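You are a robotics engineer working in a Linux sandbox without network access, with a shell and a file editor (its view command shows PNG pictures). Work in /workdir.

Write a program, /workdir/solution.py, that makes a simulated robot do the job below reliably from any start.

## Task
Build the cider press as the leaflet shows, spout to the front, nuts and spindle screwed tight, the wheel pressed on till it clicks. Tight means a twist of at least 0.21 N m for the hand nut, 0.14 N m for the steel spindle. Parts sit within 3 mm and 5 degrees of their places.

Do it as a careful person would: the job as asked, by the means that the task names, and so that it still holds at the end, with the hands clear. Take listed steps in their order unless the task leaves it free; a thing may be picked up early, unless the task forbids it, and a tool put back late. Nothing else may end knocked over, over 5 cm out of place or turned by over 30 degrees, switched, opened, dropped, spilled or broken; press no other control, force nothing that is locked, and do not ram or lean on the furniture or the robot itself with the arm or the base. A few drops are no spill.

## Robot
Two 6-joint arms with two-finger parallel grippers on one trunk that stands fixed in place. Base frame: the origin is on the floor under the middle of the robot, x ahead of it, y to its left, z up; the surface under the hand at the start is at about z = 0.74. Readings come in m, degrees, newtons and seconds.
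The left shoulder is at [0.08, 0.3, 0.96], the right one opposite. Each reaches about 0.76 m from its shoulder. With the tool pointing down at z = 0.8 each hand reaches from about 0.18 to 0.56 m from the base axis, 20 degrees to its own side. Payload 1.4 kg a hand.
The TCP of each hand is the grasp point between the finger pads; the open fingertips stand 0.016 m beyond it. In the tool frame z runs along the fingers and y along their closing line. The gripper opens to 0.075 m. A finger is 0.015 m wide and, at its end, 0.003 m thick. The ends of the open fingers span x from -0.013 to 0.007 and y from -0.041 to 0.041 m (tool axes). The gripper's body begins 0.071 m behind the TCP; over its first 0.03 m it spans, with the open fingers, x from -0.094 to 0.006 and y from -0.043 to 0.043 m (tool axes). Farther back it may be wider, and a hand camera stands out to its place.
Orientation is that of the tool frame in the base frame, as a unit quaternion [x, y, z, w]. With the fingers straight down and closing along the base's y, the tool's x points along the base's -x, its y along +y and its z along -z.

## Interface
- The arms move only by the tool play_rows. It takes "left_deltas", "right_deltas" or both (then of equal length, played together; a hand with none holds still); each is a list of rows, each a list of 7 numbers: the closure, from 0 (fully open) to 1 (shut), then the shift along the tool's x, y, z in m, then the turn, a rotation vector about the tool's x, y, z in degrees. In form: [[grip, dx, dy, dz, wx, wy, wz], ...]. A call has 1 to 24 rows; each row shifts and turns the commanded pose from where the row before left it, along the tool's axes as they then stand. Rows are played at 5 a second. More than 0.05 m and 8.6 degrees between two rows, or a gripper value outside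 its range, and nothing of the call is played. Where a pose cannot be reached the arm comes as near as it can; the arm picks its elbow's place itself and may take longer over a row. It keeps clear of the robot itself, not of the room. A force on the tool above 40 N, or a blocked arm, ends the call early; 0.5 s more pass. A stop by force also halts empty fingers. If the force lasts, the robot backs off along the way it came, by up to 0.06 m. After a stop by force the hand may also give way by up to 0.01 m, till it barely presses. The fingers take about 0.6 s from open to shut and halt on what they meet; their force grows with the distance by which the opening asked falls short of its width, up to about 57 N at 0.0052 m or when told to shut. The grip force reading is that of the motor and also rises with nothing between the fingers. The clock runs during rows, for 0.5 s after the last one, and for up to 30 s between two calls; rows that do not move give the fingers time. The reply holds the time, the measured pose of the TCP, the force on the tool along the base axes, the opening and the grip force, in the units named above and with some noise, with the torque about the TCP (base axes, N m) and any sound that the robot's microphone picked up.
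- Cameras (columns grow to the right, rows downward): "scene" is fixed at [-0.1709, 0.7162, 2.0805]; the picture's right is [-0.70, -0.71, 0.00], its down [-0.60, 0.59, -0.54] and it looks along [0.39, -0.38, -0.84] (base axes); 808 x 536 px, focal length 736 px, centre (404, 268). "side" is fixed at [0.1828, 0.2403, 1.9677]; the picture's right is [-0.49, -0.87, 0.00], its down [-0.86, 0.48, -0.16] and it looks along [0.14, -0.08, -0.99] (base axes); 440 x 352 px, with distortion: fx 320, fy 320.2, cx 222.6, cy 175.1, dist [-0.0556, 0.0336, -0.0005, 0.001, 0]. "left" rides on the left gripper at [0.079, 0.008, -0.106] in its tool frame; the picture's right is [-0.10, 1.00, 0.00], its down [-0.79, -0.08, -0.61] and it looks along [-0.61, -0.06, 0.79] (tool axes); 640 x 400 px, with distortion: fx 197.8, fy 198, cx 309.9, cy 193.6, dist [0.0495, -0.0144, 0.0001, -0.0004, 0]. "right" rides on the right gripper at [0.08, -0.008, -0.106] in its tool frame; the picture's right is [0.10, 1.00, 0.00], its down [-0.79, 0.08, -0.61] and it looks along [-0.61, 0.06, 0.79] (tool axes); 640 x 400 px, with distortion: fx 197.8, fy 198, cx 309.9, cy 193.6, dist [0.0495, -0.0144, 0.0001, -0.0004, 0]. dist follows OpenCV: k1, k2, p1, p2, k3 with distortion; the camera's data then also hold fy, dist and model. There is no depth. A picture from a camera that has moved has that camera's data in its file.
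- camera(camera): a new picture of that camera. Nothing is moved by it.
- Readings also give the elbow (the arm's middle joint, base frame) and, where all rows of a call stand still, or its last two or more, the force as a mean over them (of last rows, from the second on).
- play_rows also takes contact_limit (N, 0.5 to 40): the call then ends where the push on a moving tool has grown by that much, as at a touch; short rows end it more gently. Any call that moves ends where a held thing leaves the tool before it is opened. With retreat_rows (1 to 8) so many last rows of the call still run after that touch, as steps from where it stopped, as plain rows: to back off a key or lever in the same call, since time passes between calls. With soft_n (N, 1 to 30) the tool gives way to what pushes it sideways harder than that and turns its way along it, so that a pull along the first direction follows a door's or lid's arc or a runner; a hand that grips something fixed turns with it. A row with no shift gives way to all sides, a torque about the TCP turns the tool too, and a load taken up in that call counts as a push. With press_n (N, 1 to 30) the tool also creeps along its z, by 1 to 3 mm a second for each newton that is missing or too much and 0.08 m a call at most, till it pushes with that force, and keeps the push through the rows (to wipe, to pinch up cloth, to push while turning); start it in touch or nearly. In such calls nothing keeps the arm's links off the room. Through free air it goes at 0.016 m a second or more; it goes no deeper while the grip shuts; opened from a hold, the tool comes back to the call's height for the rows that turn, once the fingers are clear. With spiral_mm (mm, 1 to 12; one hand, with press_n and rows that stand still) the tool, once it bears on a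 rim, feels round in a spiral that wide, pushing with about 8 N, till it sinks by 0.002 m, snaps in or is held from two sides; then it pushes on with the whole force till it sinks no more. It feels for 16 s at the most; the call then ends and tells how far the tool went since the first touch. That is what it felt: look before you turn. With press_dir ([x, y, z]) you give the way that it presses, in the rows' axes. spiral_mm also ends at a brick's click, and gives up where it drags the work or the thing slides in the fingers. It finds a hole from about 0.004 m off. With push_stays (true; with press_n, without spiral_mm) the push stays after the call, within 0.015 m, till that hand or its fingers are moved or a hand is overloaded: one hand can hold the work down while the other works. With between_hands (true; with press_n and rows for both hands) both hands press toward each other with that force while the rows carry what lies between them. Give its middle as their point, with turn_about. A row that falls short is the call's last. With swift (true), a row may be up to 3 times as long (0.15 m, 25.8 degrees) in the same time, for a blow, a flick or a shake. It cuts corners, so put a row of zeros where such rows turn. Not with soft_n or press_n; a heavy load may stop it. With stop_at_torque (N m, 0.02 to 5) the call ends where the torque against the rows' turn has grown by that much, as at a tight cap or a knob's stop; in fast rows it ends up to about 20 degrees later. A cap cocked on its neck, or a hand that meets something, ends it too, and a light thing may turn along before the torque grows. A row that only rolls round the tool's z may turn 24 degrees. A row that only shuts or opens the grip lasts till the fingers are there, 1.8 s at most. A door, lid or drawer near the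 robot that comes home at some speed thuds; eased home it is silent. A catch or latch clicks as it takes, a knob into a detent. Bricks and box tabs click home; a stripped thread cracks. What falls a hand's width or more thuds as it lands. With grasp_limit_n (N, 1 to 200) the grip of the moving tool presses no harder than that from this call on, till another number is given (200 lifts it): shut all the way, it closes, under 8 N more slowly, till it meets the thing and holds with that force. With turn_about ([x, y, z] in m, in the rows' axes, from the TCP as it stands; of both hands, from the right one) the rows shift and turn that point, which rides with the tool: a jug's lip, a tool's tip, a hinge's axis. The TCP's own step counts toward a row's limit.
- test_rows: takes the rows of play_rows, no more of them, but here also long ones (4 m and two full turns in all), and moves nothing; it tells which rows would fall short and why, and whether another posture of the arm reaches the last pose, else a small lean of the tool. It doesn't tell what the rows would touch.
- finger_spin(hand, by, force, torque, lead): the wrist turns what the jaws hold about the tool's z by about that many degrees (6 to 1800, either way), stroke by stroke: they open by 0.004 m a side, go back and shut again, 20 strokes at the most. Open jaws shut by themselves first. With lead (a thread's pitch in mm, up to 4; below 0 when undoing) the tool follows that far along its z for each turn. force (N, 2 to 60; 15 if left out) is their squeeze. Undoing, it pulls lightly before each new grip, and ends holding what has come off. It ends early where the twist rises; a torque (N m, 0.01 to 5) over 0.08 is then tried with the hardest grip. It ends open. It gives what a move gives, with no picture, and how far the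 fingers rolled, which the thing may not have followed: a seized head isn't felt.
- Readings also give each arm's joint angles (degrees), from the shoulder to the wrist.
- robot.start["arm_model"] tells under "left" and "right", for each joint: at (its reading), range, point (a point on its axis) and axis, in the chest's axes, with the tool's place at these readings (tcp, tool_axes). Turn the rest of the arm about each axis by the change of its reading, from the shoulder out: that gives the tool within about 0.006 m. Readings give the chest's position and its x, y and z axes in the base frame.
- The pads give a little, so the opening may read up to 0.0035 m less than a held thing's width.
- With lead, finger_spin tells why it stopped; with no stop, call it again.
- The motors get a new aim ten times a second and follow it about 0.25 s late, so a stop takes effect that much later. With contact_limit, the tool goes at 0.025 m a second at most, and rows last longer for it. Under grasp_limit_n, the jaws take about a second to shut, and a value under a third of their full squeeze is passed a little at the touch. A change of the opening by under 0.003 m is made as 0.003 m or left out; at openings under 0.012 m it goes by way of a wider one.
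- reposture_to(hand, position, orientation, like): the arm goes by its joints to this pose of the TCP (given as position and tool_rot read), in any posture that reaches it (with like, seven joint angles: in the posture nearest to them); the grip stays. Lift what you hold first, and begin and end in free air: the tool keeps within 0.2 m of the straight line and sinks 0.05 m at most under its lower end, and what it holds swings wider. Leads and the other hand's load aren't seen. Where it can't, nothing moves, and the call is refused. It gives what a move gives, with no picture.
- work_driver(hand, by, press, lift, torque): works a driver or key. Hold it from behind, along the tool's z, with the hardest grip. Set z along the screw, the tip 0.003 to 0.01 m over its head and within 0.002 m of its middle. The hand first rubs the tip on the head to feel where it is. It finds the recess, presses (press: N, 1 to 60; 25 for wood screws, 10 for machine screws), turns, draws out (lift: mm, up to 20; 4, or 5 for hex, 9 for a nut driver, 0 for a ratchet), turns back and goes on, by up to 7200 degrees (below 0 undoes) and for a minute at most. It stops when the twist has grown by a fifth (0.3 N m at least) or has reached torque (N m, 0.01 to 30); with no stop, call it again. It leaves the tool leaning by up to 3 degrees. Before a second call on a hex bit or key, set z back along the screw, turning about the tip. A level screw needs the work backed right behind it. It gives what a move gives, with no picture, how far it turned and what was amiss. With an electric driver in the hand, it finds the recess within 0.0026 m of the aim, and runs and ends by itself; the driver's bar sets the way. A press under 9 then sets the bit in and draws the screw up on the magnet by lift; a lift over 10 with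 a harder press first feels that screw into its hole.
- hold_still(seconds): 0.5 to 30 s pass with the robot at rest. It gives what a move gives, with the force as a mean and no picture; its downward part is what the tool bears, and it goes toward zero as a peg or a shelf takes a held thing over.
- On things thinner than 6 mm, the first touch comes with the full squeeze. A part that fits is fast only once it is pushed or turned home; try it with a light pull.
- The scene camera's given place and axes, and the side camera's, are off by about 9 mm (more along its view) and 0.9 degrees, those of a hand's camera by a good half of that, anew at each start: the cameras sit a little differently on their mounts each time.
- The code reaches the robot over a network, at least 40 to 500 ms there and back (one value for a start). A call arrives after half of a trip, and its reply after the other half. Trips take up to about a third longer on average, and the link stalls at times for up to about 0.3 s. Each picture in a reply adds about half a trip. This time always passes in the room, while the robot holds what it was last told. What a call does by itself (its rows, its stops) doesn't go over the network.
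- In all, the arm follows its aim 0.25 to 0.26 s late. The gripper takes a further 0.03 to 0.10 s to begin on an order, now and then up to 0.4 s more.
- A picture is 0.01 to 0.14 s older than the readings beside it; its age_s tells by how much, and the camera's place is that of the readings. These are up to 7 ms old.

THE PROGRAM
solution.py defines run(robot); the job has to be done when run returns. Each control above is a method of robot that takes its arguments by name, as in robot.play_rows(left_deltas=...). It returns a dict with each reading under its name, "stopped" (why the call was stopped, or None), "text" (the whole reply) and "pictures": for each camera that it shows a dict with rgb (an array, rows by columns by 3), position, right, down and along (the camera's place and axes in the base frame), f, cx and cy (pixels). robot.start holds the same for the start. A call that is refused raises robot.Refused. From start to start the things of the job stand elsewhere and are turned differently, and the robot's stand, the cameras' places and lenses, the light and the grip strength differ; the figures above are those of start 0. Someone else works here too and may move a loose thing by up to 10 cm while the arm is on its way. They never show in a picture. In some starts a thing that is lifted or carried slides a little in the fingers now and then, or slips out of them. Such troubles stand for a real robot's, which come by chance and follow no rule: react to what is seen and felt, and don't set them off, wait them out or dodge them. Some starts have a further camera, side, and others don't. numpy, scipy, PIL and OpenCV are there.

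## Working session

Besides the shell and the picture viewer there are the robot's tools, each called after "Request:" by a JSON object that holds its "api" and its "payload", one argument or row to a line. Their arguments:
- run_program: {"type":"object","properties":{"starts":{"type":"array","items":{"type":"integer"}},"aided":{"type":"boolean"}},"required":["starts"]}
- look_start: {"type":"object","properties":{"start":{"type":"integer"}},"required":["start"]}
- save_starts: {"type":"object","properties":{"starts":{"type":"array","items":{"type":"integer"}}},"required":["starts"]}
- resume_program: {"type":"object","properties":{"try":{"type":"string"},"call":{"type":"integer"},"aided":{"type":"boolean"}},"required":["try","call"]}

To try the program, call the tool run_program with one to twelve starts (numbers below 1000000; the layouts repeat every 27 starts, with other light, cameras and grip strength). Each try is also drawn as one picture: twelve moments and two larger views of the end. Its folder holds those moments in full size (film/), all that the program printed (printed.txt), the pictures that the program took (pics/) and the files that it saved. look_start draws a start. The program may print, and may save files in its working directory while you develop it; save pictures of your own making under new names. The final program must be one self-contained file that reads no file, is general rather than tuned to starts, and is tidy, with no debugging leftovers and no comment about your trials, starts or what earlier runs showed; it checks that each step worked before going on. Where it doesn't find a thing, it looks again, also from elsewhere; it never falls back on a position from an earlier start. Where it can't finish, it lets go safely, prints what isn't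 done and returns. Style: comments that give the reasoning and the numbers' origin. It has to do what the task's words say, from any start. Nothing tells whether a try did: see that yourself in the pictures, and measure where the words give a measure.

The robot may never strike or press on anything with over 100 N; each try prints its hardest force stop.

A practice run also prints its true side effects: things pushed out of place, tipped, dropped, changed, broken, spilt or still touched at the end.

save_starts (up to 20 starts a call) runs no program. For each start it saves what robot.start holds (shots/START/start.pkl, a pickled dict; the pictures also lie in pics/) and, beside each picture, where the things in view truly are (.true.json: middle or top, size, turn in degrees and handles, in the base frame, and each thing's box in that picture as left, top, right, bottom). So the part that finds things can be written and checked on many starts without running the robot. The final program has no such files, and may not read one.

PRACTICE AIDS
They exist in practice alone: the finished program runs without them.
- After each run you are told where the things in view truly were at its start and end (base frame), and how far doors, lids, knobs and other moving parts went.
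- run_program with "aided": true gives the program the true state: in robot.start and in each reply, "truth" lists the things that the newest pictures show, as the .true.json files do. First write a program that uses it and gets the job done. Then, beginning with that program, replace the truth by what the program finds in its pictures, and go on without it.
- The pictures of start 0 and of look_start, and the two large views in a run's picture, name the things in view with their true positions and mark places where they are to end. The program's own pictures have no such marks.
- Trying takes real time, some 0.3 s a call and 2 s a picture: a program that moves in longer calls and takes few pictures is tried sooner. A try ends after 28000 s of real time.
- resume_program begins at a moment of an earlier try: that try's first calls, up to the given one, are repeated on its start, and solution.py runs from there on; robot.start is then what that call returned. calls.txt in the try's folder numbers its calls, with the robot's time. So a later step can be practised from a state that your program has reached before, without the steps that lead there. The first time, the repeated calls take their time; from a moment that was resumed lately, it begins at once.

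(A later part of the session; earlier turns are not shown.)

```bash
cd /workdir/dev/src; cat 00*.py 2>/dev/null; cat 10_geometry.py 20_robot.py 30_parts.py
```

```text
import functools
import heapq
import itertools

import cv2
import numpy as np
from scipy.spatial import ConvexHull
from scipy.spatial.transform import Rotation

# --------------------------------------------------------------------------------------
# Poses.  Lengths are in m, angles in degrees, a pose is a 4 x 4 matrix or a stack of them.
# A step is a small change of pose: three shifts, then a rotation vector.
# --------------------------------------------------------------------------------------

MM = 0.001
TABLE_Z = 0.74
UP = np.array([0.0, 0.0, 1.0])


def shift(x=0.0, y=0.0, z=0.0):
    x, y, z = np.broadcast_arrays(x, y, z)
    pose = np.zeros(x.shape + (4, 4)) + np.eye(4)
    pose[..., 0, 3], pose[..., 1, 3], pose[..., 2, 3] = x, y, z
    return pose


def _turn(angle, i, j):
    angle = np.radians(angle)
    pose = np.zeros(np.shape(angle) + (4, 4)) + np.eye(4)
    pose[..., i, i] = pose[..., j, j] = np.cos(angle)
    pose[..., j, i] = np.sin(angle)
    pose[..., i, j] = -np.sin(angle)
    return pose


def turn_x(angle):
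    return _turn(angle, 1, 2)


def turn_y(angle):
    return _turn(angle, 2, 0)


def turn_z(angle):
    return _turn(angle, 0, 1)


def pose_of(rotation, place):
    pose = shift(*np.moveaxis(np.asarray(place, float), -1, 0))
    pose[..., :3, :3] = rotation.as_matrix()
    return pose


def moved(pose, by):
    """The pose shifted along the axes of the frame that it is given in."""
    return shift(*np.moveaxis(np.asarray(by, float), -1, 0)) @ pose


def inverse(pose):
    back = np.zeros_like(pose) + np.eye(4)
    back[..., :3, :3] = np.swapaxes(pose[..., :3, :3], -1, -2)
    back[..., :3, 3] = -(back[..., :3, :3] @ pose[..., :3, 3:])[..., 0]
    return back


def apply(pose, points):
    points = np.asarray(points, float)
    if pose.ndim == 2:
        return points @ pose[:3, :3].T + pose[:3, 3]
    return points @ np.swapaxes(pose[..., :3, :3], -1, -2) + pose[..., None, :3, 3]


def from_step(step):
    step = np.asarray(step, float)
    return pose_of(Rotation.from_rotvec(np.radians(step[..., 3:])), step[..., :3])


def to_step(pose):
    turn = np.degrees(Rotation.from_matrix(pose[..., :3, :3]).as_rotvec())
    return np.concatenate([pose[..., :3, 3], turn], -1)


def carry_step(pose):
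    """Matrix that takes a small step in a pose's own axes to the frame that the pose is given in."""
    axes = pose[:3, :3]
    return np.block([[axes, np.radians(np.cross(pose[:3, 3], axes.T).T)], [np.zeros((3, 3)), axes]])


def yaw_of(pose):
    return np.degrees(np.arctan2(pose[..., 1, 0] - pose[..., 0, 1], pose[..., 0, 0] + pose[..., 1, 1]))


def lean_of(pose):
    """Angle between a pose's z and the z of the frame that it is given in."""
    return np.degrees(np.arccos(np.clip(pose[..., 2, 2], -1, 1)))


def wrap(angle, period=360.0):
    return (angle + period / 2) % period - period / 2


def unit(vector):
    return vector / np.maximum(np.linalg.norm(vector, axis=-1, keepdims=True), 1e-12)


def size(vector):
    return np.linalg.norm(vector, axis=-1)


# --------------------------------------------------------------------------------------
# Shapes: unions of convex solids, each spanned through a stack of like polygons, given in mm.
# --------------------------------------------------------------------------------------

GREY, WOOD, RED, BLACK, STEEL, HIDDEN = range(6)


def polygon(sides, apothem):
    """Regular polygon with a flat facing +x."""
    angle = np.radians((np.arange(sides) + 0.5) * 360 / sides)
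    return apothem / np.cos(np.pi / sides) * np.c_[np.cos(angle), np.sin(angle)]


def circle(radius, sides=20):
    return polygon(sides, radius * (1 + 2 * np.cos(np.pi / sides)) / 3)


def oblong(x0, x1, y0, y1):
    return np.array([[x1, y0], [x1, y1], [x0, y1], [x0, y0]])


def stack(levels, stuff, at=np.eye(4), smooth=False):
    """A solid through (polygon, height) pairs.  A smooth one has no creases between its sides."""
    return [(np.array([apply(at, np.c_[ring, np.full(len(ring), z)]) for ring, z in levels]) * MM, stuff, smooth)]


def solid(outline, z0, z1, stuff, at=np.eye(4), smooth=False):
    return stack([(outline, z0), (outline, z1)], stuff, at, smooth)


def turned(profile, stuff, at=np.eye(4), sides=20):
    return stack([(circle(radius, sides), z) for radius, z in profile], stuff, at, True)


def rod(radius, z0, z1, stuff, at=np.eye(4), sides=20):
    return turned([(radius, z0), (radius, z1)], stuff, at, sides)


def board(x, y, z, bevel):
    """A piece of wood, twice x by twice y, with all its edges broken."""
    def outline(inward):
        quarter = np.array([[x - inward, y - bevel - 0.4 * inward], [x - bevel - 0.4 * inward, y - inward]])
        half = np.vstack([quarter, quarter[::-1] * [-1, 1]])
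        return np.vstack([half, -half])

    return stack([(outline(bevel), 0), (outline(0), bevel), (outline(0), z - bevel), (outline(bevel), z)], WOOD, smooth=True)


def wall(profile, stuff, outline=functools.partial(polygon, 8), smooth=False):
    """A ring with this (inner radius, outer radius, height) profile, one solid for each side."""
    rings = [(outline(inner), outline(outer), z) for inner, outer, z in profile]
    return [stack([(np.array([outer[k - 1], outer[k], inner[k], inner[k - 1]]), z) for inner, outer, z in rings],
                  stuff, smooth=smooth)[0] for k in range(len(rings[0][0]))]


def hoop(inner, outer, height, stuff, sides):
    return wall([(inner, outer, 0), (inner, outer, height)], stuff, functools.partial(circle, sides=sides), True)


class Shape:
    """Solids with their planes (to cast rays at and to keep clear of) and their edges (to find in pictures)."""

    def __init__(self, solids):
        self.solids = solids
        most = max(rings[1:, :, 0].size for rings, _, _ in solids) + 2
        self.normals = np.zeros((len(solids), most, 3))
        self.offsets = np.ones((len(solids), most))
        self.stuff = np.array([stuff for _, stuff, _ in solids])
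        self.lumps = [rings.reshape(-1, 3) for rings, _, _ in solids]
        self.corners = np.vstack(self.lumps)
        self.middles = np.array([corners.mean(0) for corners in self.lumps])
        self.radii = np.array([size(corners - corners.mean(0)).max() for corners in self.lumps])
        self.middle = (self.corners.min(0) + self.corners.max(0)) / 2
        self.half = self.corners.max(0) - self.middle
        self.radius = size(self.corners - self.middle).max()
        edges, first = [], 0
        for index, (rings, _, smooth) in enumerate(solids):
            after = np.roll(rings, -1, 1)
            caps = np.cross(rings - rings[:, :1], after - rings[:, :1]).sum(1)[[0, -1]]
            normals = unit(np.vstack([caps, *np.cross(after[1:] - rings[:-1], rings[1:] - after[:-1])]))
            centres = np.vstack([rings.mean(1)[[0, -1]], *(rings[:-1] + rings[1:] + after[:-1] + after[1:]) / 4])
            normals *= np.sign(((centres - self.middles[index]) * normals).sum(1))[:, None]
            self.normals[index, :len(normals)] = normals
            self.offsets[index, :len(normals)] = (normals * centres).sum(1)
            count = rings.shape[1]
            corner = first + np.arange(len(rings) * count).reshape(-1, count)
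            side = corner[:-1] - first + 2
            below, above = np.vstack([np.zeros(count, int), side]), np.vstack([side, np.ones(count, int)])
            # Columns: two corners, the solid, two faces, and whether it shows only in outline.
            for columns in ((corner, np.roll(corner, -1, 1), index, below, above,
                             (normals[below] * normals[above]).sum(-1) > 0.5),
                            (corner[:-1], corner[1:], index, side, np.roll(side, 1, 1), smooth and count > 4)):
                edges.append(np.stack(np.broadcast_arrays(*columns), -1).reshape(-1, 6))
            first += corner.size
        self.edges = np.vstack(edges).astype(int)

    def cast(self, origin, rays):
        """For unit rays from one origin: those that hit, with distance, stuff and normal, nearest last."""

        def passes(middles, radii, chosen):
            along = chosen @ (middles - origin).T
            return (((middles - origin) ** 2).sum(-1) - along ** 2 < radii ** 2) & (along > -radii)

        near = np.flatnonzero(passes(self.middle, self.radius, rays))
        ray, index = np.nonzero(passes(self.middles, self.radii, rays[near]))
        ray = near[ray]
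        slope = np.einsum("nfi,ni->nf", self.normals[index], rays[ray])
        slope[np.abs(slope) < 1e-9] = 1e-9
        reach = (self.offsets - self.normals @ origin)[index] / slope
        enter = np.where(slope < 0, reach, -np.inf)
        face, enter = enter.argmax(1), enter.max(1)
        hits = np.flatnonzero((enter > 0) & (enter < np.where(slope > 0, reach, np.inf).min(1)))
        hits = hits[np.argsort(-enter[hits])]
        return ray[hits], enter[hits], self.stuff[index[hits]], self.normals[index[hits], face[hits]]

    def distances(self, points, within):
        """Distance of each point from the shape; infinite where it is surely over `within`."""
        found = np.full(len(points), np.inf)
        near = np.flatnonzero((np.abs(points - self.middle) - self.half).max(1) < within)
        apart = (points[near] ** 2).sum(1)[:, None] - 2 * points[near] @ self.middles.T + (self.middles ** 2).sum(1)
        point, index = np.nonzero(apart < (self.radii + within[near, None]) ** 2)
        beyond = np.einsum("nfi,ni->nf", self.normals[index], points[near[point]]) - self.offsets[index]
        caps, sides = beyond[:, :2].max(1), beyond[:, 2:].max(1)
        np.minimum.at(found, near[point], np.where(np.minimum(caps, sides) > 0, np.hypot(caps, sides),
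                                                   np.maximum(caps, sides)))
        return found

    def edges_from(self, origin):
        """Corner pairs of the edges that may show from this point."""
        facing = self.normals @ origin > self.offsets
        one, other = (facing[self.edges[:, 2], self.edges[:, k]] for k in (3, 4))
        return self.edges[np.where(self.edges[:, 5] > 0, one != other, one | other), :2]

    def cloud(self):
        """Evenly spread points of the shape, which stand for it while it is carried."""
        rng = np.random.default_rng(0)
        points = np.vstack([self.corners] + [rng.dirichlet(np.full(len(corners), 0.08), 30 + int(1e5 * r * r)) @ corners
                                             for corners, r in zip(self.lumps, self.radii)])
        apart, chosen = size(points - self.middle) + 1, []
        while len(chosen) < 130 and apart.max() > 8 * MM:
            chosen.append(apart.argmax())
            apart = np.minimum(apart, size(points - points[chosen[-1]]))
        return points[chosen]
# --------------------------------------------------------------------------------------
# The robot's build.  Link lengths and joint ranges are those of robot.start["arm_model"],
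# with the joints' signs chosen alike for both arms.
# --------------------------------------------------------------------------------------

SIDE = {"left": 1, "right": -1}
LOW = np.array([-148.0, -88, 2, -88, -88, -118])
HIGH = np.array([148.0, 118, 175, 88, 88, 118])
UPPER_ARM, FOREARM = 0.264, np.hypot(0.06, 0.245)
STRAIGHT = np.degrees(np.arctan2(0.06, 0.245))
WRIST_TO_TOOL = shift(0.044, 0, 0.1663)
LINKS = ((np.eye(4), turn_z, 2), (shift(0.02), turn_y, 1), (shift(z=UPPER_ARM), turn_y, 1),
         (shift(-0.06, 0, 0.245), turn_y, 1), (shift(z=0.074), turn_x, 0), (np.eye(4), turn_z, 2))
WIDEST = 0.075


def shoulder(hand):
    return shift(0.06, 0.3 * SIDE[hand], 0.96)


def frames(hand, joints):
    """Poses of the six links and, last, of the tool."""
    found = [shoulder(hand)]
    for k, (link, turn, _) in enumerate(LINKS):
        found.append(found[-1] @ link @ turn(joints[..., k]))
    return found[1:] + [found[-1] @ WRIST_TO_TOOL]


def joints_for(hand, tool):
    """Joint angles with the elbow up; a pose out of reach gives an elbow beyond straight."""
    wrist = (inverse(shoulder(hand)) @ tool @ inverse(WRIST_TO_TOOL))[..., :3, 3]
    swing = np.degrees(np.arctan2(wrist[..., 1], wrist[..., 0]))
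    axes = turn_z(-swing) @ tool
    pitch = np.arctan2(axes[..., 0, 2], axes[..., 2, 2]) % (2 * np.pi)
    out = np.hypot(wrist[..., 0], wrist[..., 1]) - 0.02 - 0.074 * np.sin(pitch)
    up = wrist[..., 2] - 0.074 * np.cos(pitch)
    bend = np.arccos(np.clip((out ** 2 + up ** 2 - UPPER_ARM ** 2 - FOREARM ** 2) / (2 * UPPER_ARM * FOREARM), -1, 1))
    lift = np.degrees(np.arctan2(out, up) - np.arctan2(FOREARM * np.sin(bend), UPPER_ARM + FOREARM * np.cos(bend)))
    elbow = np.degrees(bend) + STRAIGHT
    return np.stack([swing, lift, elbow, np.degrees(pitch) - lift - elbow,
                     np.degrees(np.arcsin(np.clip(-axes[..., 1, 2], -1, 1))),
                     np.degrees(np.arctan2(axes[..., 1, 0], axes[..., 1, 1]))], -1)


def joint_axes(links):
    return (np.stack([pose[..., :3, axis] for pose, (_, _, axis) in zip(links, LINKS)], -2),
            np.stack([pose[..., :3, 3] for pose in links[:6]], -2))


def joint_torques(links, point, force, torque=(0, 0, 0)):
    """What a force at a point of the hand, and a torque on the hand, come to at each joint."""
    axes, places = joint_axes(links)
    return (axes * (np.cross(point[..., None, :] - places, force) + torque)).sum(-1)


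def own_weight(links):
    """Rough torques of the arm's own weight; they only scale the bending that is calibrated."""
    total = 0
    for k, mass, middle in ((1, 1.24, (0, 0, 0.132)), (2, 0.85, (-0.054, 0, 0.12)), (3, 0.46, (-0.05, 0, 0.058)),
                            (4, 0.35, (0, 0, 0.004)), (5, 0.7, (0.005, 0, 0.08))):
        total = total + joint_torques(links, (links[k] @ (*middle, 1))[..., :3], -9.81 * mass * UP) * (np.arange(6) <= k)
    return total


def strain(joints):
    """Cost of a posture: small in the middle of the joints' ranges, infinite where there is no room to correct."""
    room = np.minimum(joints - LOW, HIGH - joints)
    bend = joints[..., 2] - STRAIGHT
    cost = ((7 / np.maximum(room, 1)) ** 2).sum(-1) + (28 / np.maximum(bend, 1)) ** 2
    return np.where((room.min(-1) > 4) & (bend > 13), cost, np.inf)


# Sections of a finger in mm, from its outline in the hand cameras' pictures: z, the two ends in x, thickness.
FINGER = np.array([(15.5, -1.4, 2.9, 1.6), (12, -4.4, 7, 2.7), (-5.3, -17.8, 5, 7.1), (-33, -37.8, 5.4, 16.7),
                   (-47, -58, 6, 23), (-57, -92, 6, 26), (-70, -92, 6, 26)])

# Balls round the rest of the arm in mm: link (6 is the tool), middle, radius.
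BALLS = np.array([(6, x, y, -84, 20) for x in (-10, -44, -78) for y in (-32, 0, 32)]
                 + [(6, -44, 0, z, 34) for z in (-115, -145, -175)]
                 + [(6, x, 0, -118, 9) for x in (0, 16, 32, 48, 64)] + [(6, 88, 0, -116, 21)]
                 + [(3, x, 0, z, 33) for x, z in ((-45, 74), (-50, 37), (0, 0))]
                 + [(2, -58, 0, z, 35) for z in (45, 85, 125, 165, 205)] + [(2, -15, 0, 0, 52)]
                 + [(1, 0, 0, z, 42) for z in (80, 130, 180, 220)])


def balls_at(links):
    poses = np.stack(np.broadcast_arrays(*links), -3)[..., BALLS[:, 0], :3, :]
    return (poses[..., :3] @ (BALLS[:, 1:4, None] * MM))[..., 0] + poses[..., 3]


@functools.cache
def finger_points(width_mm):
    """Points on both fingers, each with the radius that covers the gaps between them."""
    points = []
    for z in (15.5, 12, 7, 1, -6, -14, -23, -33, -44, -56, -68):
        far, near, thick = (np.interp(-z, -FINGER[:, 0], FINGER[:, k]) for k in (1, 2, 3))
        for x in np.linspace(far, near, 2 + int((near - far) / (10 - 0.15 * z))):
            points += [(x, side * (width_mm / 2 + y), z, 0.05 * (16 - z)) for side in (1, -1) for y in (0, thick)]
    return np.array(points) * MM


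@functools.cache
def hand_shape(width_mm):
    """The hand as its camera sees it.  The open fingers' ends have true edges; the rest only hides things."""
    solids = solid(oblong(-95, 8, -62, 62), -101, -52, HIDDEN)
    for side in (1, -1):
        at = shift(0, side * (width_mm / 2 - 0.6)) @ np.diag([1, side, 1, 1])
        for k, pair in enumerate(zip(FINGER[1:], FINGER)):
            plain = k < 3 and width_mm > 73
            grow = 0 if plain else 1.2
            low, high = (oblong(far - grow, near + grow, -grow / 2, thick + grow) for _, far, near, thick in pair)
            solids += stack([(low, pair[0][0]), (high, pair[1][0] + grow * (k == 0))], BLACK if plain else HIDDEN, at)
    return Shape(solids)
# --------------------------------------------------------------------------------------
# The parts.  Sizes are in mm, fitted to the parts' edges in close pictures.  A part's frame
# lies in the middle of its underside, with z up as it sits in the press.
# --------------------------------------------------------------------------------------


class Grip:
    """Two opposite faces to hold a part by: their middle, the closing line (its y), width and free gap."""

    def __init__(self, middle, axes, width, gap=7, cost=0.0):
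        self.pose = shift(*np.array(middle) * MM) @ axes
        self.width, self.opening, self.cost = width * MM, (width + 2 * gap) * MM, cost


class Kind:
    """What is known of a kind of part.

    `turns` is how many times in a full turn it looks alike, `rests` are the poses in which it can lie
    on a table (the one that it comes in first), and `mass` is in kg.
    """

    def __init__(self, name, solids, turns, grips=(), rests=(np.eye(4),), mass=0.0, rise=25):
        self.name, self.shape, self.turns, self.grips, self.mass = name, Shape(solids), turns, grips, mass
        self.rise = rise * MM
        self.alike = turn_z(np.arange(turns) * 360 / turns)
        self.rests = [moved(rest, -UP * apply(rest, self.shape.corners)[:, 2].min()) for rest in rests]


ROUND = 24
PLATE, PLATE_TOP, ROD_Y, SHOULDER_Z, ROD_TOP = (112, 148), 22, 122, 165.5, 204.8
PAN_FLOOR, BOSS_TOP, SLOT_FLOOR, RING_TOP, STAVE_TOP, RAM_TOP, BEAM_TOP = 3.6, 12, 4, 20, 100, 115.6, 22
ACROSS_X, ACROSS_Y, ACROSS_Z = turn_z(90), np.eye(4), turn_x(90)


def base_solids():
    solids = board(*PLATE, PLATE_TOP, 2)
    for side in (1, -1):
        solids += rod(8, PLATE_TOP, SHOULDER_Z, STEEL, shift(0, side * ROD_Y))
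        solids += turned([(3.6, SHOULDER_Z), (3.6, ROD_TOP - 1.4), (2.4, ROD_TOP)], STEEL, shift(0, side * ROD_Y), 12)
        solids += turned([(5, PLATE_TOP), (5, 34.7), (2.9, 38.1)], BLACK, shift(-104.5, side * 19.5), 12)
        for x in (73, -73):
            solids += turned([(7, PLATE_TOP), (7, 25.7), (4.2, 31)], BLACK, shift(x, side * 73), 12)
    return solids


def ring_solids():
    inner, slot_in, slot_out, outer = 50.5, 54.8, 66, 70.4
    solids = []
    for low, high, top in ((inner, slot_in, RING_TOP), (slot_in, slot_out, SLOT_FLOOR), (slot_out, outer, RING_TOP)):
        solids += wall([(low, high, 0), (low, high, top)], BLACK)
    end = np.array([[slot_in, 20.3], [slot_out, 20.3], polygon(8, slot_out)[0]])
    between = np.vstack([end, (end[1::-1] * [1, -1]) @ turn_z(45)[:2, :2].T])
    return solids + [solid(between, SLOT_FLOOR, RING_TOP, BLACK, turn_z(45 * k))[0] for k in range(8)]


def stave_solids(at=np.eye(4)):
    return stack([(oblong(-20, 20, -half, half), z) for half, z in ((5, 0), (5, 93.5), (3.5, STAVE_TOP))], WOOD, at)


def beam_solids():
    solids = solid(oblong(-138, 138, -16, 16), 0, BEAM_TOP, RED)
    for x, radius in ((-ROD_Y, 4), (0, 5.9), (ROD_Y, 4)):
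        solids += rod(radius, -0.05, BEAM_TOP + 0.05, BLACK, shift(x), 12)
    return solids


def wheel_solids():
    solids = hoop(35, 44, 9, RED, 24) + turned([(13, 0), (13, 22.6), (12.3, 23.3)], RED)
    return solids + [solid(oblong(10, 36, -3.8, 3.8), 1, 7.2, RED, turn_z(60 * k))[0] for k in range(6)]


BASE = Kind("base", base_solids(), 1)
RACK = Kind("rack", solid(oblong(-112, 112, -46, 46), 0, 29.5, WOOD), 2)
CUP = Kind("cup", rod(28.2, 0, 7, WOOD) + rod(14, 7, 49, WOOD) + rod(8, 48.5, 49.1, HIDDEN), ROUND)
BOWL = Kind("bowl", hoop(92.3, 94.8, 23, STEEL, 48) + rod(92.7, 0, PAN_FLOOR, STEEL, sides=24)
            + stack([(polygon(8, r), z) for r, z in ((49.6, PAN_FLOOR), (49.6, 8), (47.3, BOSS_TOP))], STEEL), 8)
SPOUT = Shape([solid(oblong(-127.7, -94, *across), *upward, STEEL)[0] for across, upward in
               (((-12.8, 12.8), (0, 3)), ((-12.8, -10.3), (3, 13)), ((10.3, 12.8), (3, 13)))])
PAN = Kind("pan", BOWL.shape.solids + SPOUT.solids, 1, mass=0.2,
           grips=[Grip(apply(turn_z(a), (93.6, 0, 16)), turn_z(a + 90), 2.2, 8) for a in range(-150, 151, 15)])
RING = Kind("ring", ring_solids(), 8, [Grip((60.4, 0, 15), ACROSS_X, 20, 5)], mass=0.1)
STAVE = Kind("stave", stave_solids(), 2, mass=0.03, rise=32,
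             grips=[Grip((0, 0, 86), ACROSS_Y, 10), Grip((0, 0, 88), ACROSS_X, 40, 3.5, cost=1.0)])
RACK_SLOTS = [shift(x, y, 8) for x in (-81, -27, 27, 81) for y in (-25, 25)]
FULL_RACK = Kind("rack of staves", RACK.shape.solids + [stave_solids(slot)[0] for slot in RACK_SLOTS], 2)
HOOP = Kind("hoop", wall([(50.4, 71.6, 0), (50.4, 71.6, 15.8), (52.1, 69.9, 17.5)], RED), 8,
            [Grip((61, 0, 12), ACROSS_X, 21.2)], mass=0.08)
RAM = Kind("ram", rod(48.5, 0, 14.8, WOOD, sides=32) + rod(14, 14.8, 107.5, WOOD) + rod(14.2, 107.5, RAM_TOP, STEEL), ROUND,
           [Grip((0, 0, 102), ACROSS_Y, 28, 8)], mass=0.1)
BEAM = Kind("beam", beam_solids(), 2, mass=0.2,
            grips=[Grip((x, 0, 12.5), ACROSS_Y, 32, cost=abs(x) / 50) for x in (0, -30, 30, -60, 60)]
            + [Grip((x, 0, 11), ACROSS_Z, 22, 5, cost=abs(x) / 50) for x in (-18, 18, -45, 45)])
NUT = Kind("nut", rod(9.3, 0, 5.8, BLACK) + stack([(polygon(8, r), z) for r, z in ((14.9, 5.8), (14.9, 17.9), (14, 18.8))], BLACK),
           8, [Grip((0, 0, 13.5), ACROSS_X, 29.8, 6)], mass=0.02)
SPINDLE = Kind("spindle", turned([(4.3, 0), (5.7, 1.5), (5.7, 50)], STEEL, sides=12) + solid(polygon(6, 13), 50, 64.5, STEEL)
               + rod(4.2, 64.5, 78.3, STEEL, sides=12), 6,
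               [Grip((0, 0, 57), ACROSS_X, 26, 8), Grip((0, 0, 57), ACROSS_Y, 30, 6, cost=0.5)], [turn_y(-81)], mass=0.06)
WHEEL = Kind("wheel", wheel_solids(), 6, mass=0.04,
             grips=[Grip((0, 0, 18), turn_z(a), 26) for a in (0, 15, 30, 45)])
```

```bash
cd /workdir/dev/src; cat 40_vision.py 50_arm.py
```

```text
# --------------------------------------------------------------------------------------
# Pictures, and finding the edges of shapes in them.  A scene is a list of (shape, pose).
# --------------------------------------------------------------------------------------


class Picture:
    """A picture with its lens.  Camera axes: x to the right, y down, z along the view."""

    def __init__(self, data):
        self.rgb = np.asarray(data["rgb"], np.float32)
        self.focal = np.array([data["f"], data.get("fy", data["f"])], float)
        # The given centre counts from a pixel's corner, this program from its middle.
        self.centre = np.array([data["cx"], data["cy"]], float) - 0.5
        self.dist = np.array(data.get("dist", np.zeros(5)), float)
        self.pose = pose_of(Rotation.from_matrix(np.array([data["right"], data["down"], data["along"]]).T),
                            data["position"])

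    def _bend(self, flat):
        k1, k2, p1, p2, k3 = self.dist
        x, y = flat[..., 0], flat[..., 1]
        # The polynomial holds only within the picture, whose corners lie at r2 = 3.7.
        r2 = np.minimum(x * x + y * y, 3.8)
        gain = 1 + r2 * (k1 + r2 * (k2 + r2 * k3))
        return np.stack([x * gain + 2 * p1 * x * y + p2 * (r2 + 2 * x * x),
                         y * gain + 2 * p2 * x * y + p1 * (r2 + 2 * y * y)], -1)

    def pixels(self, points):
        """Pixels of points given in the camera's axes."""
        flat = np.clip(points[..., :2] / np.maximum(points[..., 2:], 1e-4), -20, 20)
        return self._bend(flat) * self.focal + self.centre

    def rays(self, pixels):
        bent = (np.asarray(pixels, float) - self.centre) / self.focal
        flat = bent.copy()
        for _ in range(5):
            flat += bent - self._bend(flat)
        return unit(np.concatenate([flat, np.ones_like(flat[..., :1])], -1))

    def inside(self, pixels, border=3):
        rows, columns = self.rgb.shape[:2]
        return ((pixels > border) & (pixels < np.array([columns, rows]) - 1 - border)).all(-1)

    def sample(self, pixels, layers=None):
        layers = self.rgb if layers is None else layers
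        grid = pixels.reshape(len(pixels), -1, 2).astype(np.float32)
        found = cv2.remap(layers, grid, None, cv2.INTER_LINEAR, borderMode=cv2.BORDER_REPLICATE)
        return found.reshape(pixels.shape[:-1] + layers.shape[2:])

    def grid(self, step):
        rows, columns = self.rgb.shape[:2]
        return np.stack(np.meshgrid(np.arange(step // 2, columns, step), np.arange(step // 2, rows, step)), -1)

    def uncovered(self, scene):
        """1 for the pixels that show nothing of this scene, else 0."""
        grid = self.grid(4)
        covered = first_hits(self.pose, self.rays(grid.reshape(-1, 2)), scene)[3] >= 0
        covered = cv2.dilate(covered.reshape(grid.shape[:2]).astype(np.float32), np.ones((3, 3)))
        return 1 - cv2.resize(covered, self.rgb.shape[1::-1])

    def balance(self, scene):
        """Scale the colours so that the grey table, the commonest thing at its height, is 1."""
        grid = self.grid(10).reshape(-1, 2)
        rays = self.rays(grid)
        depth, _, _, which = first_hits(self.pose, rays, scene)
        hit = apply(self.pose, rays * depth[:, None])
        colour = self.rgb[grid[:, 1], grid[:, 0]]
        plain = (np.ptp(colour, axis=1) < 0.38 * colour.max(1)) & (colour.mean(1) > 0.55 * np.percentile(colour, 85))
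        table = plain & (which < 0) & (np.abs(hit[:, 0] - 0.6) < 0.22) & (np.abs(hit[:, 1] - 0.05) < 0.6)
        self.rgb = self.rgb / np.median(colour[table if table.sum() > 25 else plain if plain.any() else ~plain], 0)


def first_hits(camera, rays, scene):
    """What rays from the camera meet in a scene on the table: distance, stuff, normal, which shape."""
    rays = rays @ camera[:3, :3].T
    depth = np.minimum((TABLE_Z - camera[2, 3]) / np.minimum(rays[:, 2], -1e-3), 5.0)
    stuff, which, normal = np.full(len(rays), GREY), np.full(len(rays), -1), np.tile(UP, (len(rays), 1))
    for index, (shape, pose) in enumerate(scene):
        ray, distance, met, face = shape.cast(apply(inverse(pose), camera[:3, 3]), rays @ pose[:3, :3])
        nearer = distance < depth[ray]
        ray = ray[nearer]
        depth[ray], stuff[ray], which[ray] = distance[nearer], met[nearer], index
        normal[ray] = face[nearer] @ pose[:3, :3].T
    return depth, stuff, normal, which


def stuff_layers(picture):
    """For each stuff how much each pixel looks like it, from 0 to 1; for steel its brightness instead."""
    red, green, blue = np.moveaxis(picture.rgb + 0.04, -1, 0)
    bright = (red + green + blue) / 3
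    redness, warmth = (red - green) / red, (green - blue) / green

    def ramp(value, low, high):
        return np.clip((value - low) / (high - low), 0, 1)

    return {RED: ramp(redness - 0.9 * warmth, 0.2, 0.42),
            WOOD: ramp(warmth, 0.14, 0.3) * ramp(redness, 0.08, 0.2) * (1 - ramp(redness - 0.9 * warmth, 0.2, 0.42)),
            BLACK: (1 - ramp(bright, 0.42, 0.62)) * (1 - ramp(redness, 0.15, 0.3)),
            STEEL: 2.5 * np.log(bright + 0.1)}


def contrast_table():
    """For each pair of stuffs a mix of red, green and blue that rises from the first to the second.

    Red and wood are told by hue, which shadows leave alone, black by brightness.  Pairs with no
    entry differ only by shading or gleam, of unknown sign.
    """
    table = np.zeros((6, 6, 3))
    for lows, high, mix in (((GREY, STEEL, BLACK), RED, (1, -1, 0)), ((WOOD,), RED, (1.1, -2.2, 0.6)),
                            ((GREY, STEEL), WOOD, (1, 0, -1)), ((BLACK,), WOOD, (1, 0, 0)),
                            ((BLACK,), GREY, (0.33, 0.33, 0.33)), ((BLACK,), STEEL, (0.33, 0.33, 0.33))):
        for low in lows:
            table[low, high], table[high, low] = mix, -np.array(mix)
    return table


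CONTRAST = contrast_table()
QUARTER_TURN = np.array([[0, 1], [-1, 0]])


class Edges:
    """Points on the edges that one shape of a scene shows, and the steps of colour found across them."""

    def __init__(self, picture, scene, index):
        self.picture = picture
        shape, pose = scene[index]
        view = inverse(picture.pose) @ pose
        ends = shape.corners[shape.edges_from(inverse(view)[:3, 3])]
        length = size(np.diff(picture.pixels(apply(view, ends)), axis=1)[:, 0])
        # Short edges of round things take turns, so that the spacing holds along a whole curve.
        spacing = np.clip(length.sum() / 500, 2, 5)
        count = np.diff(np.r_[0, np.round(np.cumsum(np.minimum(length, 500) / spacing))]).astype(int)
        edge = np.repeat(np.arange(len(ends)), count)
        part = (np.arange(len(edge)) - np.repeat(np.cumsum(count) - count, count) + 0.5) / count[edge]
        along = ends[edge, 1] - ends[edge, 0]
        points = ends[edge, 0] + part[:, None] * along
        seen = apply(view, points)
        pixels = picture.pixels(seen)
        across = unit(picture.pixels(apply(view, points + 1e-4 * unit(along))) - pixels) @ QUARTER_TURN
        keep = np.flatnonzero(picture.inside(pixels) & (seen[:, 2] > 0.02))
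        # Rays just beside an edge tell whether it is hidden, and what lies on its two sides.
        rays = picture.rays(pixels[keep] + np.array([-0.8, 0.8])[:, None, None] * across[keep])
        depth, stuff, normal, which = (found.reshape((2, len(keep)) + found.shape[1:]) for found in
                                       first_hits(picture.pose, rays.reshape(-1, 3), scene))
        distance = size(seen[keep])
        slack = 0.002 + 0.022 * distance
        apart = np.diff(rays * depth[..., None], axis=0)[0] @ picture.pose[:3, :3].T
        outline = (stuff[0] != stuff[1]) | (which[0] != which[1]) | (np.abs((apart * normal).sum(-1)).max(0) > 0.004)
        shows = (((which == index) & (np.abs(depth - distance) < slack)).any(0)
                 & (depth > distance - slack).all(0) & (stuff != HIDDEN).all(0)
                 & (outline | ((normal[0] * normal[1]).sum(1) < 0.85)))
        keep = keep[shows]
        self.pixels, self.across, self.stuff = pixels[keep], across[keep], stuff[:, shows]
        self.mix = CONTRAST[self.stuff[0], self.stuff[1]]
        # Polished steel can mirror the wood beside it, so that pair is not counted on.
        self.sure = self.mix.any(1) & ~np.isin(self.stuff, (STEEL, WOOD)).all(0)
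        self.mix[~self.mix.any(1)] = 0.33
        # A pose is judged by the outline, and by its sure part alone if there is enough of that.
        self.telling = outline[shows] & (self.sure | (self.sure.sum() < 0.4 * outline[shows].sum()))
        grade = np.stack([((picture.pixels(seen[keep] + 1e-5 * view[:3, k]) - self.pixels) * self.across).sum(1)
                          for k in range(3)], 1) / 1e-5
        # Pixels across each edge for a step of the shape in its own axes.
        self.slopes = np.c_[grade, np.radians(np.cross(points[keep], grade))]

    def search(self, reach):
        """For each half pixel across each edge: how clear a step of colour peaks there, and exactly where."""
        steps = np.arange(-2 * reach - 4, 2 * reach + 5) / 2
        lines = (self.pixels[:, None, None] + steps[:, None, None] * self.across[:, None, None]
                 + np.array([-0.7, 0.7])[:, None] * (self.across @ QUARTER_TURN)[:, None, None])
        colour = self.picture.sample(lines).mean(2)
        level = np.einsum("nsc,nc->ns", colour, self.mix)
        by_hue = (self.mix.min(1) * self.mix.max(1) < 0)[:, None]
        # A step is told by ratios, which shading leaves alone, and placed by plain levels, whose blur is
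        # even on both sides.
        ratio = np.where(by_hue, 0.6 * level / (colour.mean(2) + 0.15), np.sign(level) * np.log(np.abs(level) + 0.15))
        rise, sharp = (ratio[:, 4:] - ratio[:, :-4])[:, 1:-1], level[:, 2:] - level[:, :-2]
        score = np.where(self.sure[:, None], rise, np.abs(rise))
        peak = (score[:, 1:-1] >= score[:, :-2]) & (score[:, 1:-1] >= score[:, 2:])
        clear = peak * np.maximum(score[:, 1:-1], 0) ** 2 / (score[:, 1:-1] ** 2 + 0.09 ** 2)
        windows = np.lib.stride_tricks.sliding_window_view(sharp[:, 1:-1], 5, 1)
        mass = np.maximum(windows * np.sign(rise[:, 1:-1, None]), 1e-6) ** 3
        # Blur and gamma make the darker or more coloured stuff look 0.3 pixels smaller than it is.
        bias = 0.3 * self.sure * np.sign(self.stuff[0] - self.stuff[1])
        return clear, steps[4:-4] + mass @ (np.arange(-2, 3) / 2) / mass.sum(2) + bias[:, None]


def rough_step(moves, clear, worth, rng):
    """The step that lays most edges on steps of colour at once; nearest steps alone mislead at thin walls.

    A step is given in units of what is allowed, and `moves` tells how each unit moves each edge point.
    """
    rows = np.arange(len(clear))

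    def scores(tries, blur):
        field = cv2.GaussianBlur(clear, (25, 1), blur) * blur * 2.5
        field = np.pad(np.minimum(field, cv2.dilate(clear, np.ones((1, 9)))), ((0, 0), (1, 1)))
        columns = np.clip(np.rint(2 * tries @ moves.T + field.shape[1] // 2), 0, field.shape[1] - 1)
        return field[rows, columns.astype(int)] @ worth

    best = rng.normal(size=(40, 6))
    for blur in (4, 3, 2.5, 2, 1.6):
        tries = np.vstack([np.zeros(6), best, rng.multivariate_normal(best.mean(0), 1.6 * np.cov(best.T), 300)])
        best = tries[np.argsort(0.005 * worth.sum() * (tries ** 2).sum(1) - scores(tries, blur))[:25]]
    # A direction that only a few points tell of (a spout's turn, a stave's swing) is lost in that search.
    best = best[:5].mean(0)
    for k in (5, 4, 3, 2, 1, 0, 1, 2, 3):
        tries = np.tile(best, (142, 1))
        tries[1:, k] = np.linspace(-3.5, 3.5, 141)
        best = tries[np.argmax(scores(tries, 1.6) - 0.25 * tries[:, k] ** 2)]
    return best


class Match:
    """A shape of a scene matched to a picture, by a step in its own axes with the covariance `allowed`.

    `firm` and `pull` are the normal equations of that step; `share` is the part of its `points`
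    outline points that the picture bears out.
    """

    def __init__(self, picture, scene, index, allowed, rng):
        self.points, self.share, self.step = 0, 0.0, np.zeros(6)
        shape, pose = scene[index]
        for first in (True, False):
            start = self.step
            edges = Edges(picture, scene[:index] + [(shape, pose @ from_step(start))] + scene[index + 1:], index)
            if edges.telling.sum() < 8:
                self.points = 0
                return
            # Six independent directions of the step, from the least to the most visible.
            worth, root = np.where(edges.sure, 1, 0.4), np.linalg.cholesky(allowed)
            root = root @ np.linalg.eigh((edges.slopes @ root).T * worth @ edges.slopes @ root)[1]
            moves = edges.slopes @ root
            clear, places = edges.search(int(np.clip(3 * first * size(moves).max(), 4, 30)))
            if first:
                self.step = root @ rough_step(moves, clear, worth, rng)
            rows = np.arange(len(clear))
            for blur in (1.3, 1.0, 0.8, 0.7):
                misses = places - (edges.slopes @ (self.step - start))[:, None]
                nearest = (clear * np.exp(-0.5 * (misses / blur) ** 2)).argmax(1)
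                misses, strength = misses[rows, nearest], clear[rows, nearest]
                weighted = edges.slopes.T * 2 * worth * strength / (1 + (misses / blur) ** 2) ** 2
                self.firm = weighted @ edges.slopes
                self.pull = weighted @ misses + self.firm @ self.step
                self.step = allowed @ np.linalg.solve(np.eye(6) + self.firm @ allowed, self.pull)
            found = (strength > 0.22) & (np.abs(misses) < 1.1)
            self.points, self.share = edges.telling.sum(), found[edges.telling].mean()
            if np.abs(edges.slopes @ self.step).max() < 2:
                break
        # Nothing is learned of a direction whose own points are hardly borne out: a third would be by chance.
        self.support = (worth * found) @ moves ** 2 / (worth @ moves ** 2 + 1e-9)
        vague = root * np.clip(0.5 - self.support, 0, None) * 20
        eased = np.linalg.inv(np.eye(6) + self.firm @ vague @ vague.T)
        self.firm, self.pull = eased @ self.firm, eased @ self.pull
# --------------------------------------------------------------------------------------
# An arm: where it truly is, and how to get it somewhere in spite of its soft, sticky joints.
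# --------------------------------------------------------------------------------------

# Each joint pulls like a spring toward its command, in N m a degree (measured against a fixed rod).
STIFFNESS = np.radians([80.0, 80, 80, 10, 10, 10])
# Half the play between motor and link, in degrees (readings against the motion seen in pictures).
PLAY = np.array([0.17, 0, 0, 0.06, 0.15, 0.06])

# What the readings do not know, each with six numbers, and how large it is to be expected: the joints'
# zeros, their bending in degrees a N m, the place of the shoulder, the camera's seat on the hand, and a
# small rest that wanders with the posture.
ZEROS, BENDING, STAND, MOUNT, WANDER = (slice(k, k + 6) for k in range(0, 30, 6))
USUAL_ERRORS = np.r_[np.zeros(6), 0.06, 0.03, 0.03, 0.15, 0.15, 0.1, np.zeros(18)]
ERROR_SPREAD = np.r_[np.full(6, 2.0), 0.001, 0.05, 0.05, 0.2, 0.2, 0.15, 0.009, 0.009, 0.009, 0.7, 0.7, 0.01,
                     0.0032, 0.0032, 0.0065, 0.6, 0.6, 0.6, 0.0006, 0.0006, 0.0006, 0.14, 0.14, 0.14]


class Trouble(Exception):
    """A step did not go as planned; the text says what was seen."""


class Arm:
    def __init__(self, robot, hand):
        self.robot, self.hand = robot, hand
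        self.errors = USUAL_ERRORS.copy()
        # How far the command has to lead a joint that turns forward or back.  Every free move corrects these.
        self.lead = {1: np.array([0.55, 1.25, 0.85, 0.85, 0.9, 0.7]), -1: -np.array([0.55, 1.25, 0.75, 1.1, 0.9, 0.7])}
        self.held, self.grip, self.opening, self.joints = None, None, WIDEST, None
        # Till the table has been looked over, the hand stays above the rods, the tallest things on it.
        self.floor = TABLE_Z + ROD_TOP * MM
        self.note(robot.start)
        self.mount = inverse(self.read) @ Picture(robot.start["pictures"][hand]).pose
        self.command = self.joints

    # ---- Where the arm is.

    def note(self, reply):
        """Take in a reply's readings.  A link follows its motor only once the play is used up."""
        self.read = pose_of(Rotation.from_quat(reply[self.hand + "_tool_rot"]), reply[self.hand + "_position"])
        motors = joints_for(self.hand, self.read)
        self.joints = motors if self.joints is None else np.clip(self.joints, motors - PLAY, motors + PLAY)
        self.width, self.reply = reply[self.hand + "_width"], reply

    def load(self, links):
        """Joint torques that carry the held part."""
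        if self.held is None:
            return 0.0
        middle = (links[-1] @ self.held.pose @ (*self.held.kind.shape.middle, 1))[..., :3]
        return joint_torques(links, middle, 9.81 * self.held.kind.mass * UP)

    def _bent(self, joints, errors):
        links = frames(self.hand, joints)
        return errors[..., ZEROS] + errors[..., BENDING] * (own_weight(links) - self.load(links))

    def _stand(self, errors):
        return shoulder(self.hand) @ from_step(errors[..., STAND]) @ inverse(shoulder(self.hand))

    def links(self, joints=None, errors=None):
        """True poses of the links and, last, of the tool."""
        joints, errors = self.joints if joints is None else joints, self.errors if errors is None else errors
        stand = self._stand(errors)
        links = [stand @ link for link in frames(self.hand, joints + self._bent(joints, errors))]
        return links[:-1] + [links[-1] @ from_step(errors[..., WANDER])]

    def tool(self, joints=None, errors=None):
        return self.links(joints, errors)[-1]

    def camera(self, joints=None, errors=None):
        errors = self.errors if errors is None else errors
        return self.tool(joints, errors) @ self.mount @ from_step(errors[..., MOUNT])

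    def joints_to(self, tool):
        """Readings at which the tool truly has this pose."""
        true = joints_for(self.hand, inverse(self._stand(self.errors)) @ tool @ inverse(from_step(self.errors[WANDER])))
        return true - self._bent(true - self.errors[ZEROS], self.errors)

    def outline(self, joints=None, width=None):
        """The arm as a scene, to keep clear of and to hide what lies behind it."""
        links = self.links(joints)
        blobs = [part for middle, radius in zip(balls_at(links) / MM, BALLS[:, 4])
                 for part in rod(radius, -radius, radius, HIDDEN, shift(*middle), sides=6)]
        return [(hand_shape(round((width or self.width) / MM)), links[-1]), (Shape(blobs), np.eye(4))]

    # ---- Moving.

    def pin(self, pose):
        """Make the command known.  Rows only add to it, and neither its start nor a stop is reported."""
        self.note(self.robot.reposture_to(hand=self.hand, position=pose[:3, 3].tolist(),
                                          orientation=Rotation.from_matrix(pose[:3, :3]).as_quat().tolist()))
        self.command = joints_for(self.hand, pose)

    def play(self, commands, openings=None, **options):
        """Send joint commands as rows, split where they would pass the limits of a row."""
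        rows = []
        for command, opening in zip(commands, openings or itertools.repeat(self.opening)):
            command = np.clip(command, np.maximum(LOW, [-180, -180, STRAIGHT + 3, -180, -180, -180]), HIGH)
            for count in itertools.count(1):
                poses = frames(self.hand, np.linspace(self.command, command, count + 1))[-1]
                steps = to_step(inverse(poses[:-1]) @ poses[1:])
                if size(steps[:, :3]).max() < 0.049 and size(steps[:, 3:]).max() < 8.5:
                    break
            rows += [[1 - opening / WIDEST, *step] for step in steps.tolist()]
            self.command, self.opening = command, opening
        for chunk in np.array_split(rows, -(-len(rows) // 24)):
            reply = self.robot.play_rows(**{self.hand + "_deltas": chunk.tolist()}, **options)
            self.note(reply)
            if reply["stopped"]:
                self.pin(self.read)
                raise Trouble(f"the {self.hand} arm was stopped: {reply['stopped']}")

    def aim(self, joints, way=0):
        """Command that moves each joint the given way to these angles, or with way 0 holds it there."""
        lead = np.where(way > 0, self.lead[1], np.where(way < 0, self.lead[-1], (self.lead[1] + self.lead[-1]) / 2))
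        return joints + lead + self.load(frames(self.hand, joints)) / STIFFNESS

    def _rows_through(self, stops, pace):
        """Joint angles for each row on the way through these postures, easing in and out."""
        stops = np.vstack([self.joints, stops])
        tools = frames(self.hand, stops)[-1]
        turns = np.abs(np.diff(stops, axis=0))
        length = np.maximum.reduce([size(np.diff(tools[:, :3, 3], axis=0)) / 0.04, turns[:, :3].max(1) / 5.5,
                                    size(to_step(inverse(tools[:-1]) @ tools[1:])[:, 3:]) / 7, turns.max(1) / 8])
        reached = np.r_[0, np.cumsum(length / pace + 1e-6)]
        count = int(reached[-1] + 1 + min(reached[-1], 1.5))
        speed = np.minimum(np.minimum(np.arange(count) + 1.5, count - np.arange(count)), 2.5)
        return np.stack([np.interp(np.cumsum(speed) / speed.sum() * reached[-1], reached, joint) for joint in stops.T], 1)

    def follow(self, stops, pace=1.0, free=True, opening=None):
        """Go through these postures and rest at the last.  In free air, learn from what is missing there."""
        path, start = self._rows_through(stops, pace), self.joints
        change = np.diff(np.vstack([start, path]), axis=0)
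        ways = np.sign(change) * (np.abs(change) > 0.004)
        commands = [*self.aim(path, ways)] + [self.aim(path[-1], ways[-1])] * 2 + [self.aim(path[-1])]
        self.opening = self.opening if opening is None else opening
        self.joints = np.where(np.abs(change).sum(0) > 1, path[-1] - ways[-1], start)
        self.play(commands)
        if free:
            short = 0.45 * np.clip(path[-1] - self.joints, -0.7, 0.7)
            # A joint that has not broken loose lacks more lead than it lacks angle.
            short += 0.06 * ways[-1] * (np.abs(self.joints - start) < 0.4 * np.abs(path[-1] - start))
            for way in (1, -1):
                self.lead[way] = self.lead[way] + short * (ways[-1] == way)

    def line(self, tool, start=None):
        """Postures on a straight way of the tool to this pose."""
        start = self.tool() if start is None else start
        step = to_step(inverse(start) @ tool)
        count = 1 + int(size(step[:3]) / 0.012 + size(step[3:]) / 6)
        return self.joints_to(start @ from_step(step * np.linspace(0, 1, count + 1)[1:, None]))

    def slopes(self, point, joints=None):
        """How a degree of each joint shifts a point of the tool."""
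        links = self.links(joints)
        axes, places = joint_axes(links)
        return np.radians(np.cross(axes, apply(links[-1], point) - places)).T

    def raised(self, tool, point, height):
        """The tool's pose once the shoulder alone has lifted a point of it by this height."""
        joints = self.joints_to(tool)
        return self.tool(joints + height / self.slopes(point, joints)[2, 1] * (np.arange(6) == 1))

    def toward(self, tool, point, within, slack):
        """The posture that brings a point of the tool near enough to where this pose has it.

        Any joint that moves stops up to a quarter of a degree off, so as few as can be are moved.  The
        wrist stays where it is when it is near, and the large joints make up for it.  The shoulder stays
        if it would change the height by less than `slack`.
        """
        goal = self.joints_to(tool)
        slopes = self.slopes(point, goal)
        change = np.where(np.abs(goal - self.joints) < [0, 0, 0, 0.7, 0.6, 0.5], self.joints - goal, 0)
        change[:3] = -np.linalg.solve(slopes[:, :3], slopes @ change)
        wanted = goal + change - self.joints
        # What a turn of the elbow does across the shoulder's arc; along it the shoulder makes up for it.
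        along = slopes[:, 1] @ slopes[:, 2] / size(slopes[:, 1]) ** 2
        if abs(wanted[2]) * size(slopes[:, 2] - along * slopes[:, 1]) < within:
            wanted[1:3] = wanted[1] + along * wanted[2], 0
        wanted[:2] *= np.abs(wanted[:2]) * size(slopes.T[:2]) > (within, slack)
        return self.joints + wanted

    def settle(self, tool, within, point=(0, 0, 0), slack=None, tries=8):
        """Correct in free air till a point of the tool is near enough.  Returns whether the arm had to move."""
        for done in range(tries):
            goal = self.toward(tool, point, within * (1 + 0.1 * done), (slack or within) * (1 + 0.1 * done))
            if (goal == self.joints).all():
                return done > 0
            self.follow([goal])
        return True

    def push(self, point, forces, shake=0.0, toward=None):
        """Press with a point of the tool by these forces, one for each row, and come to rest at the last.

        Without them the soft wrist would give way at 1 or 2 N.  `shake` is the share of their friction by which
        the joints are rocked, so that they yield to what guides the part.
        """
        joints = self.joints if toward is None else toward
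        turns = np.degrees(np.asarray(forces) @ self.slopes(point, joints)) / STIFFNESS
        rock = shake * (self.lead[1] - self.lead[-1]) / 2 * (-1.0) ** np.arange(len(turns))[:, None]
        rock[-1] = 0
        self.play(self.aim(joints) + turns + rock)

    def set_fingers(self, opening, **options):
        """Open or shut at rest.  The last row gives the fingers time to arrive."""
        self.play([self.aim(self.joints)] * 3, [self.opening, opening, opening], **options)
```

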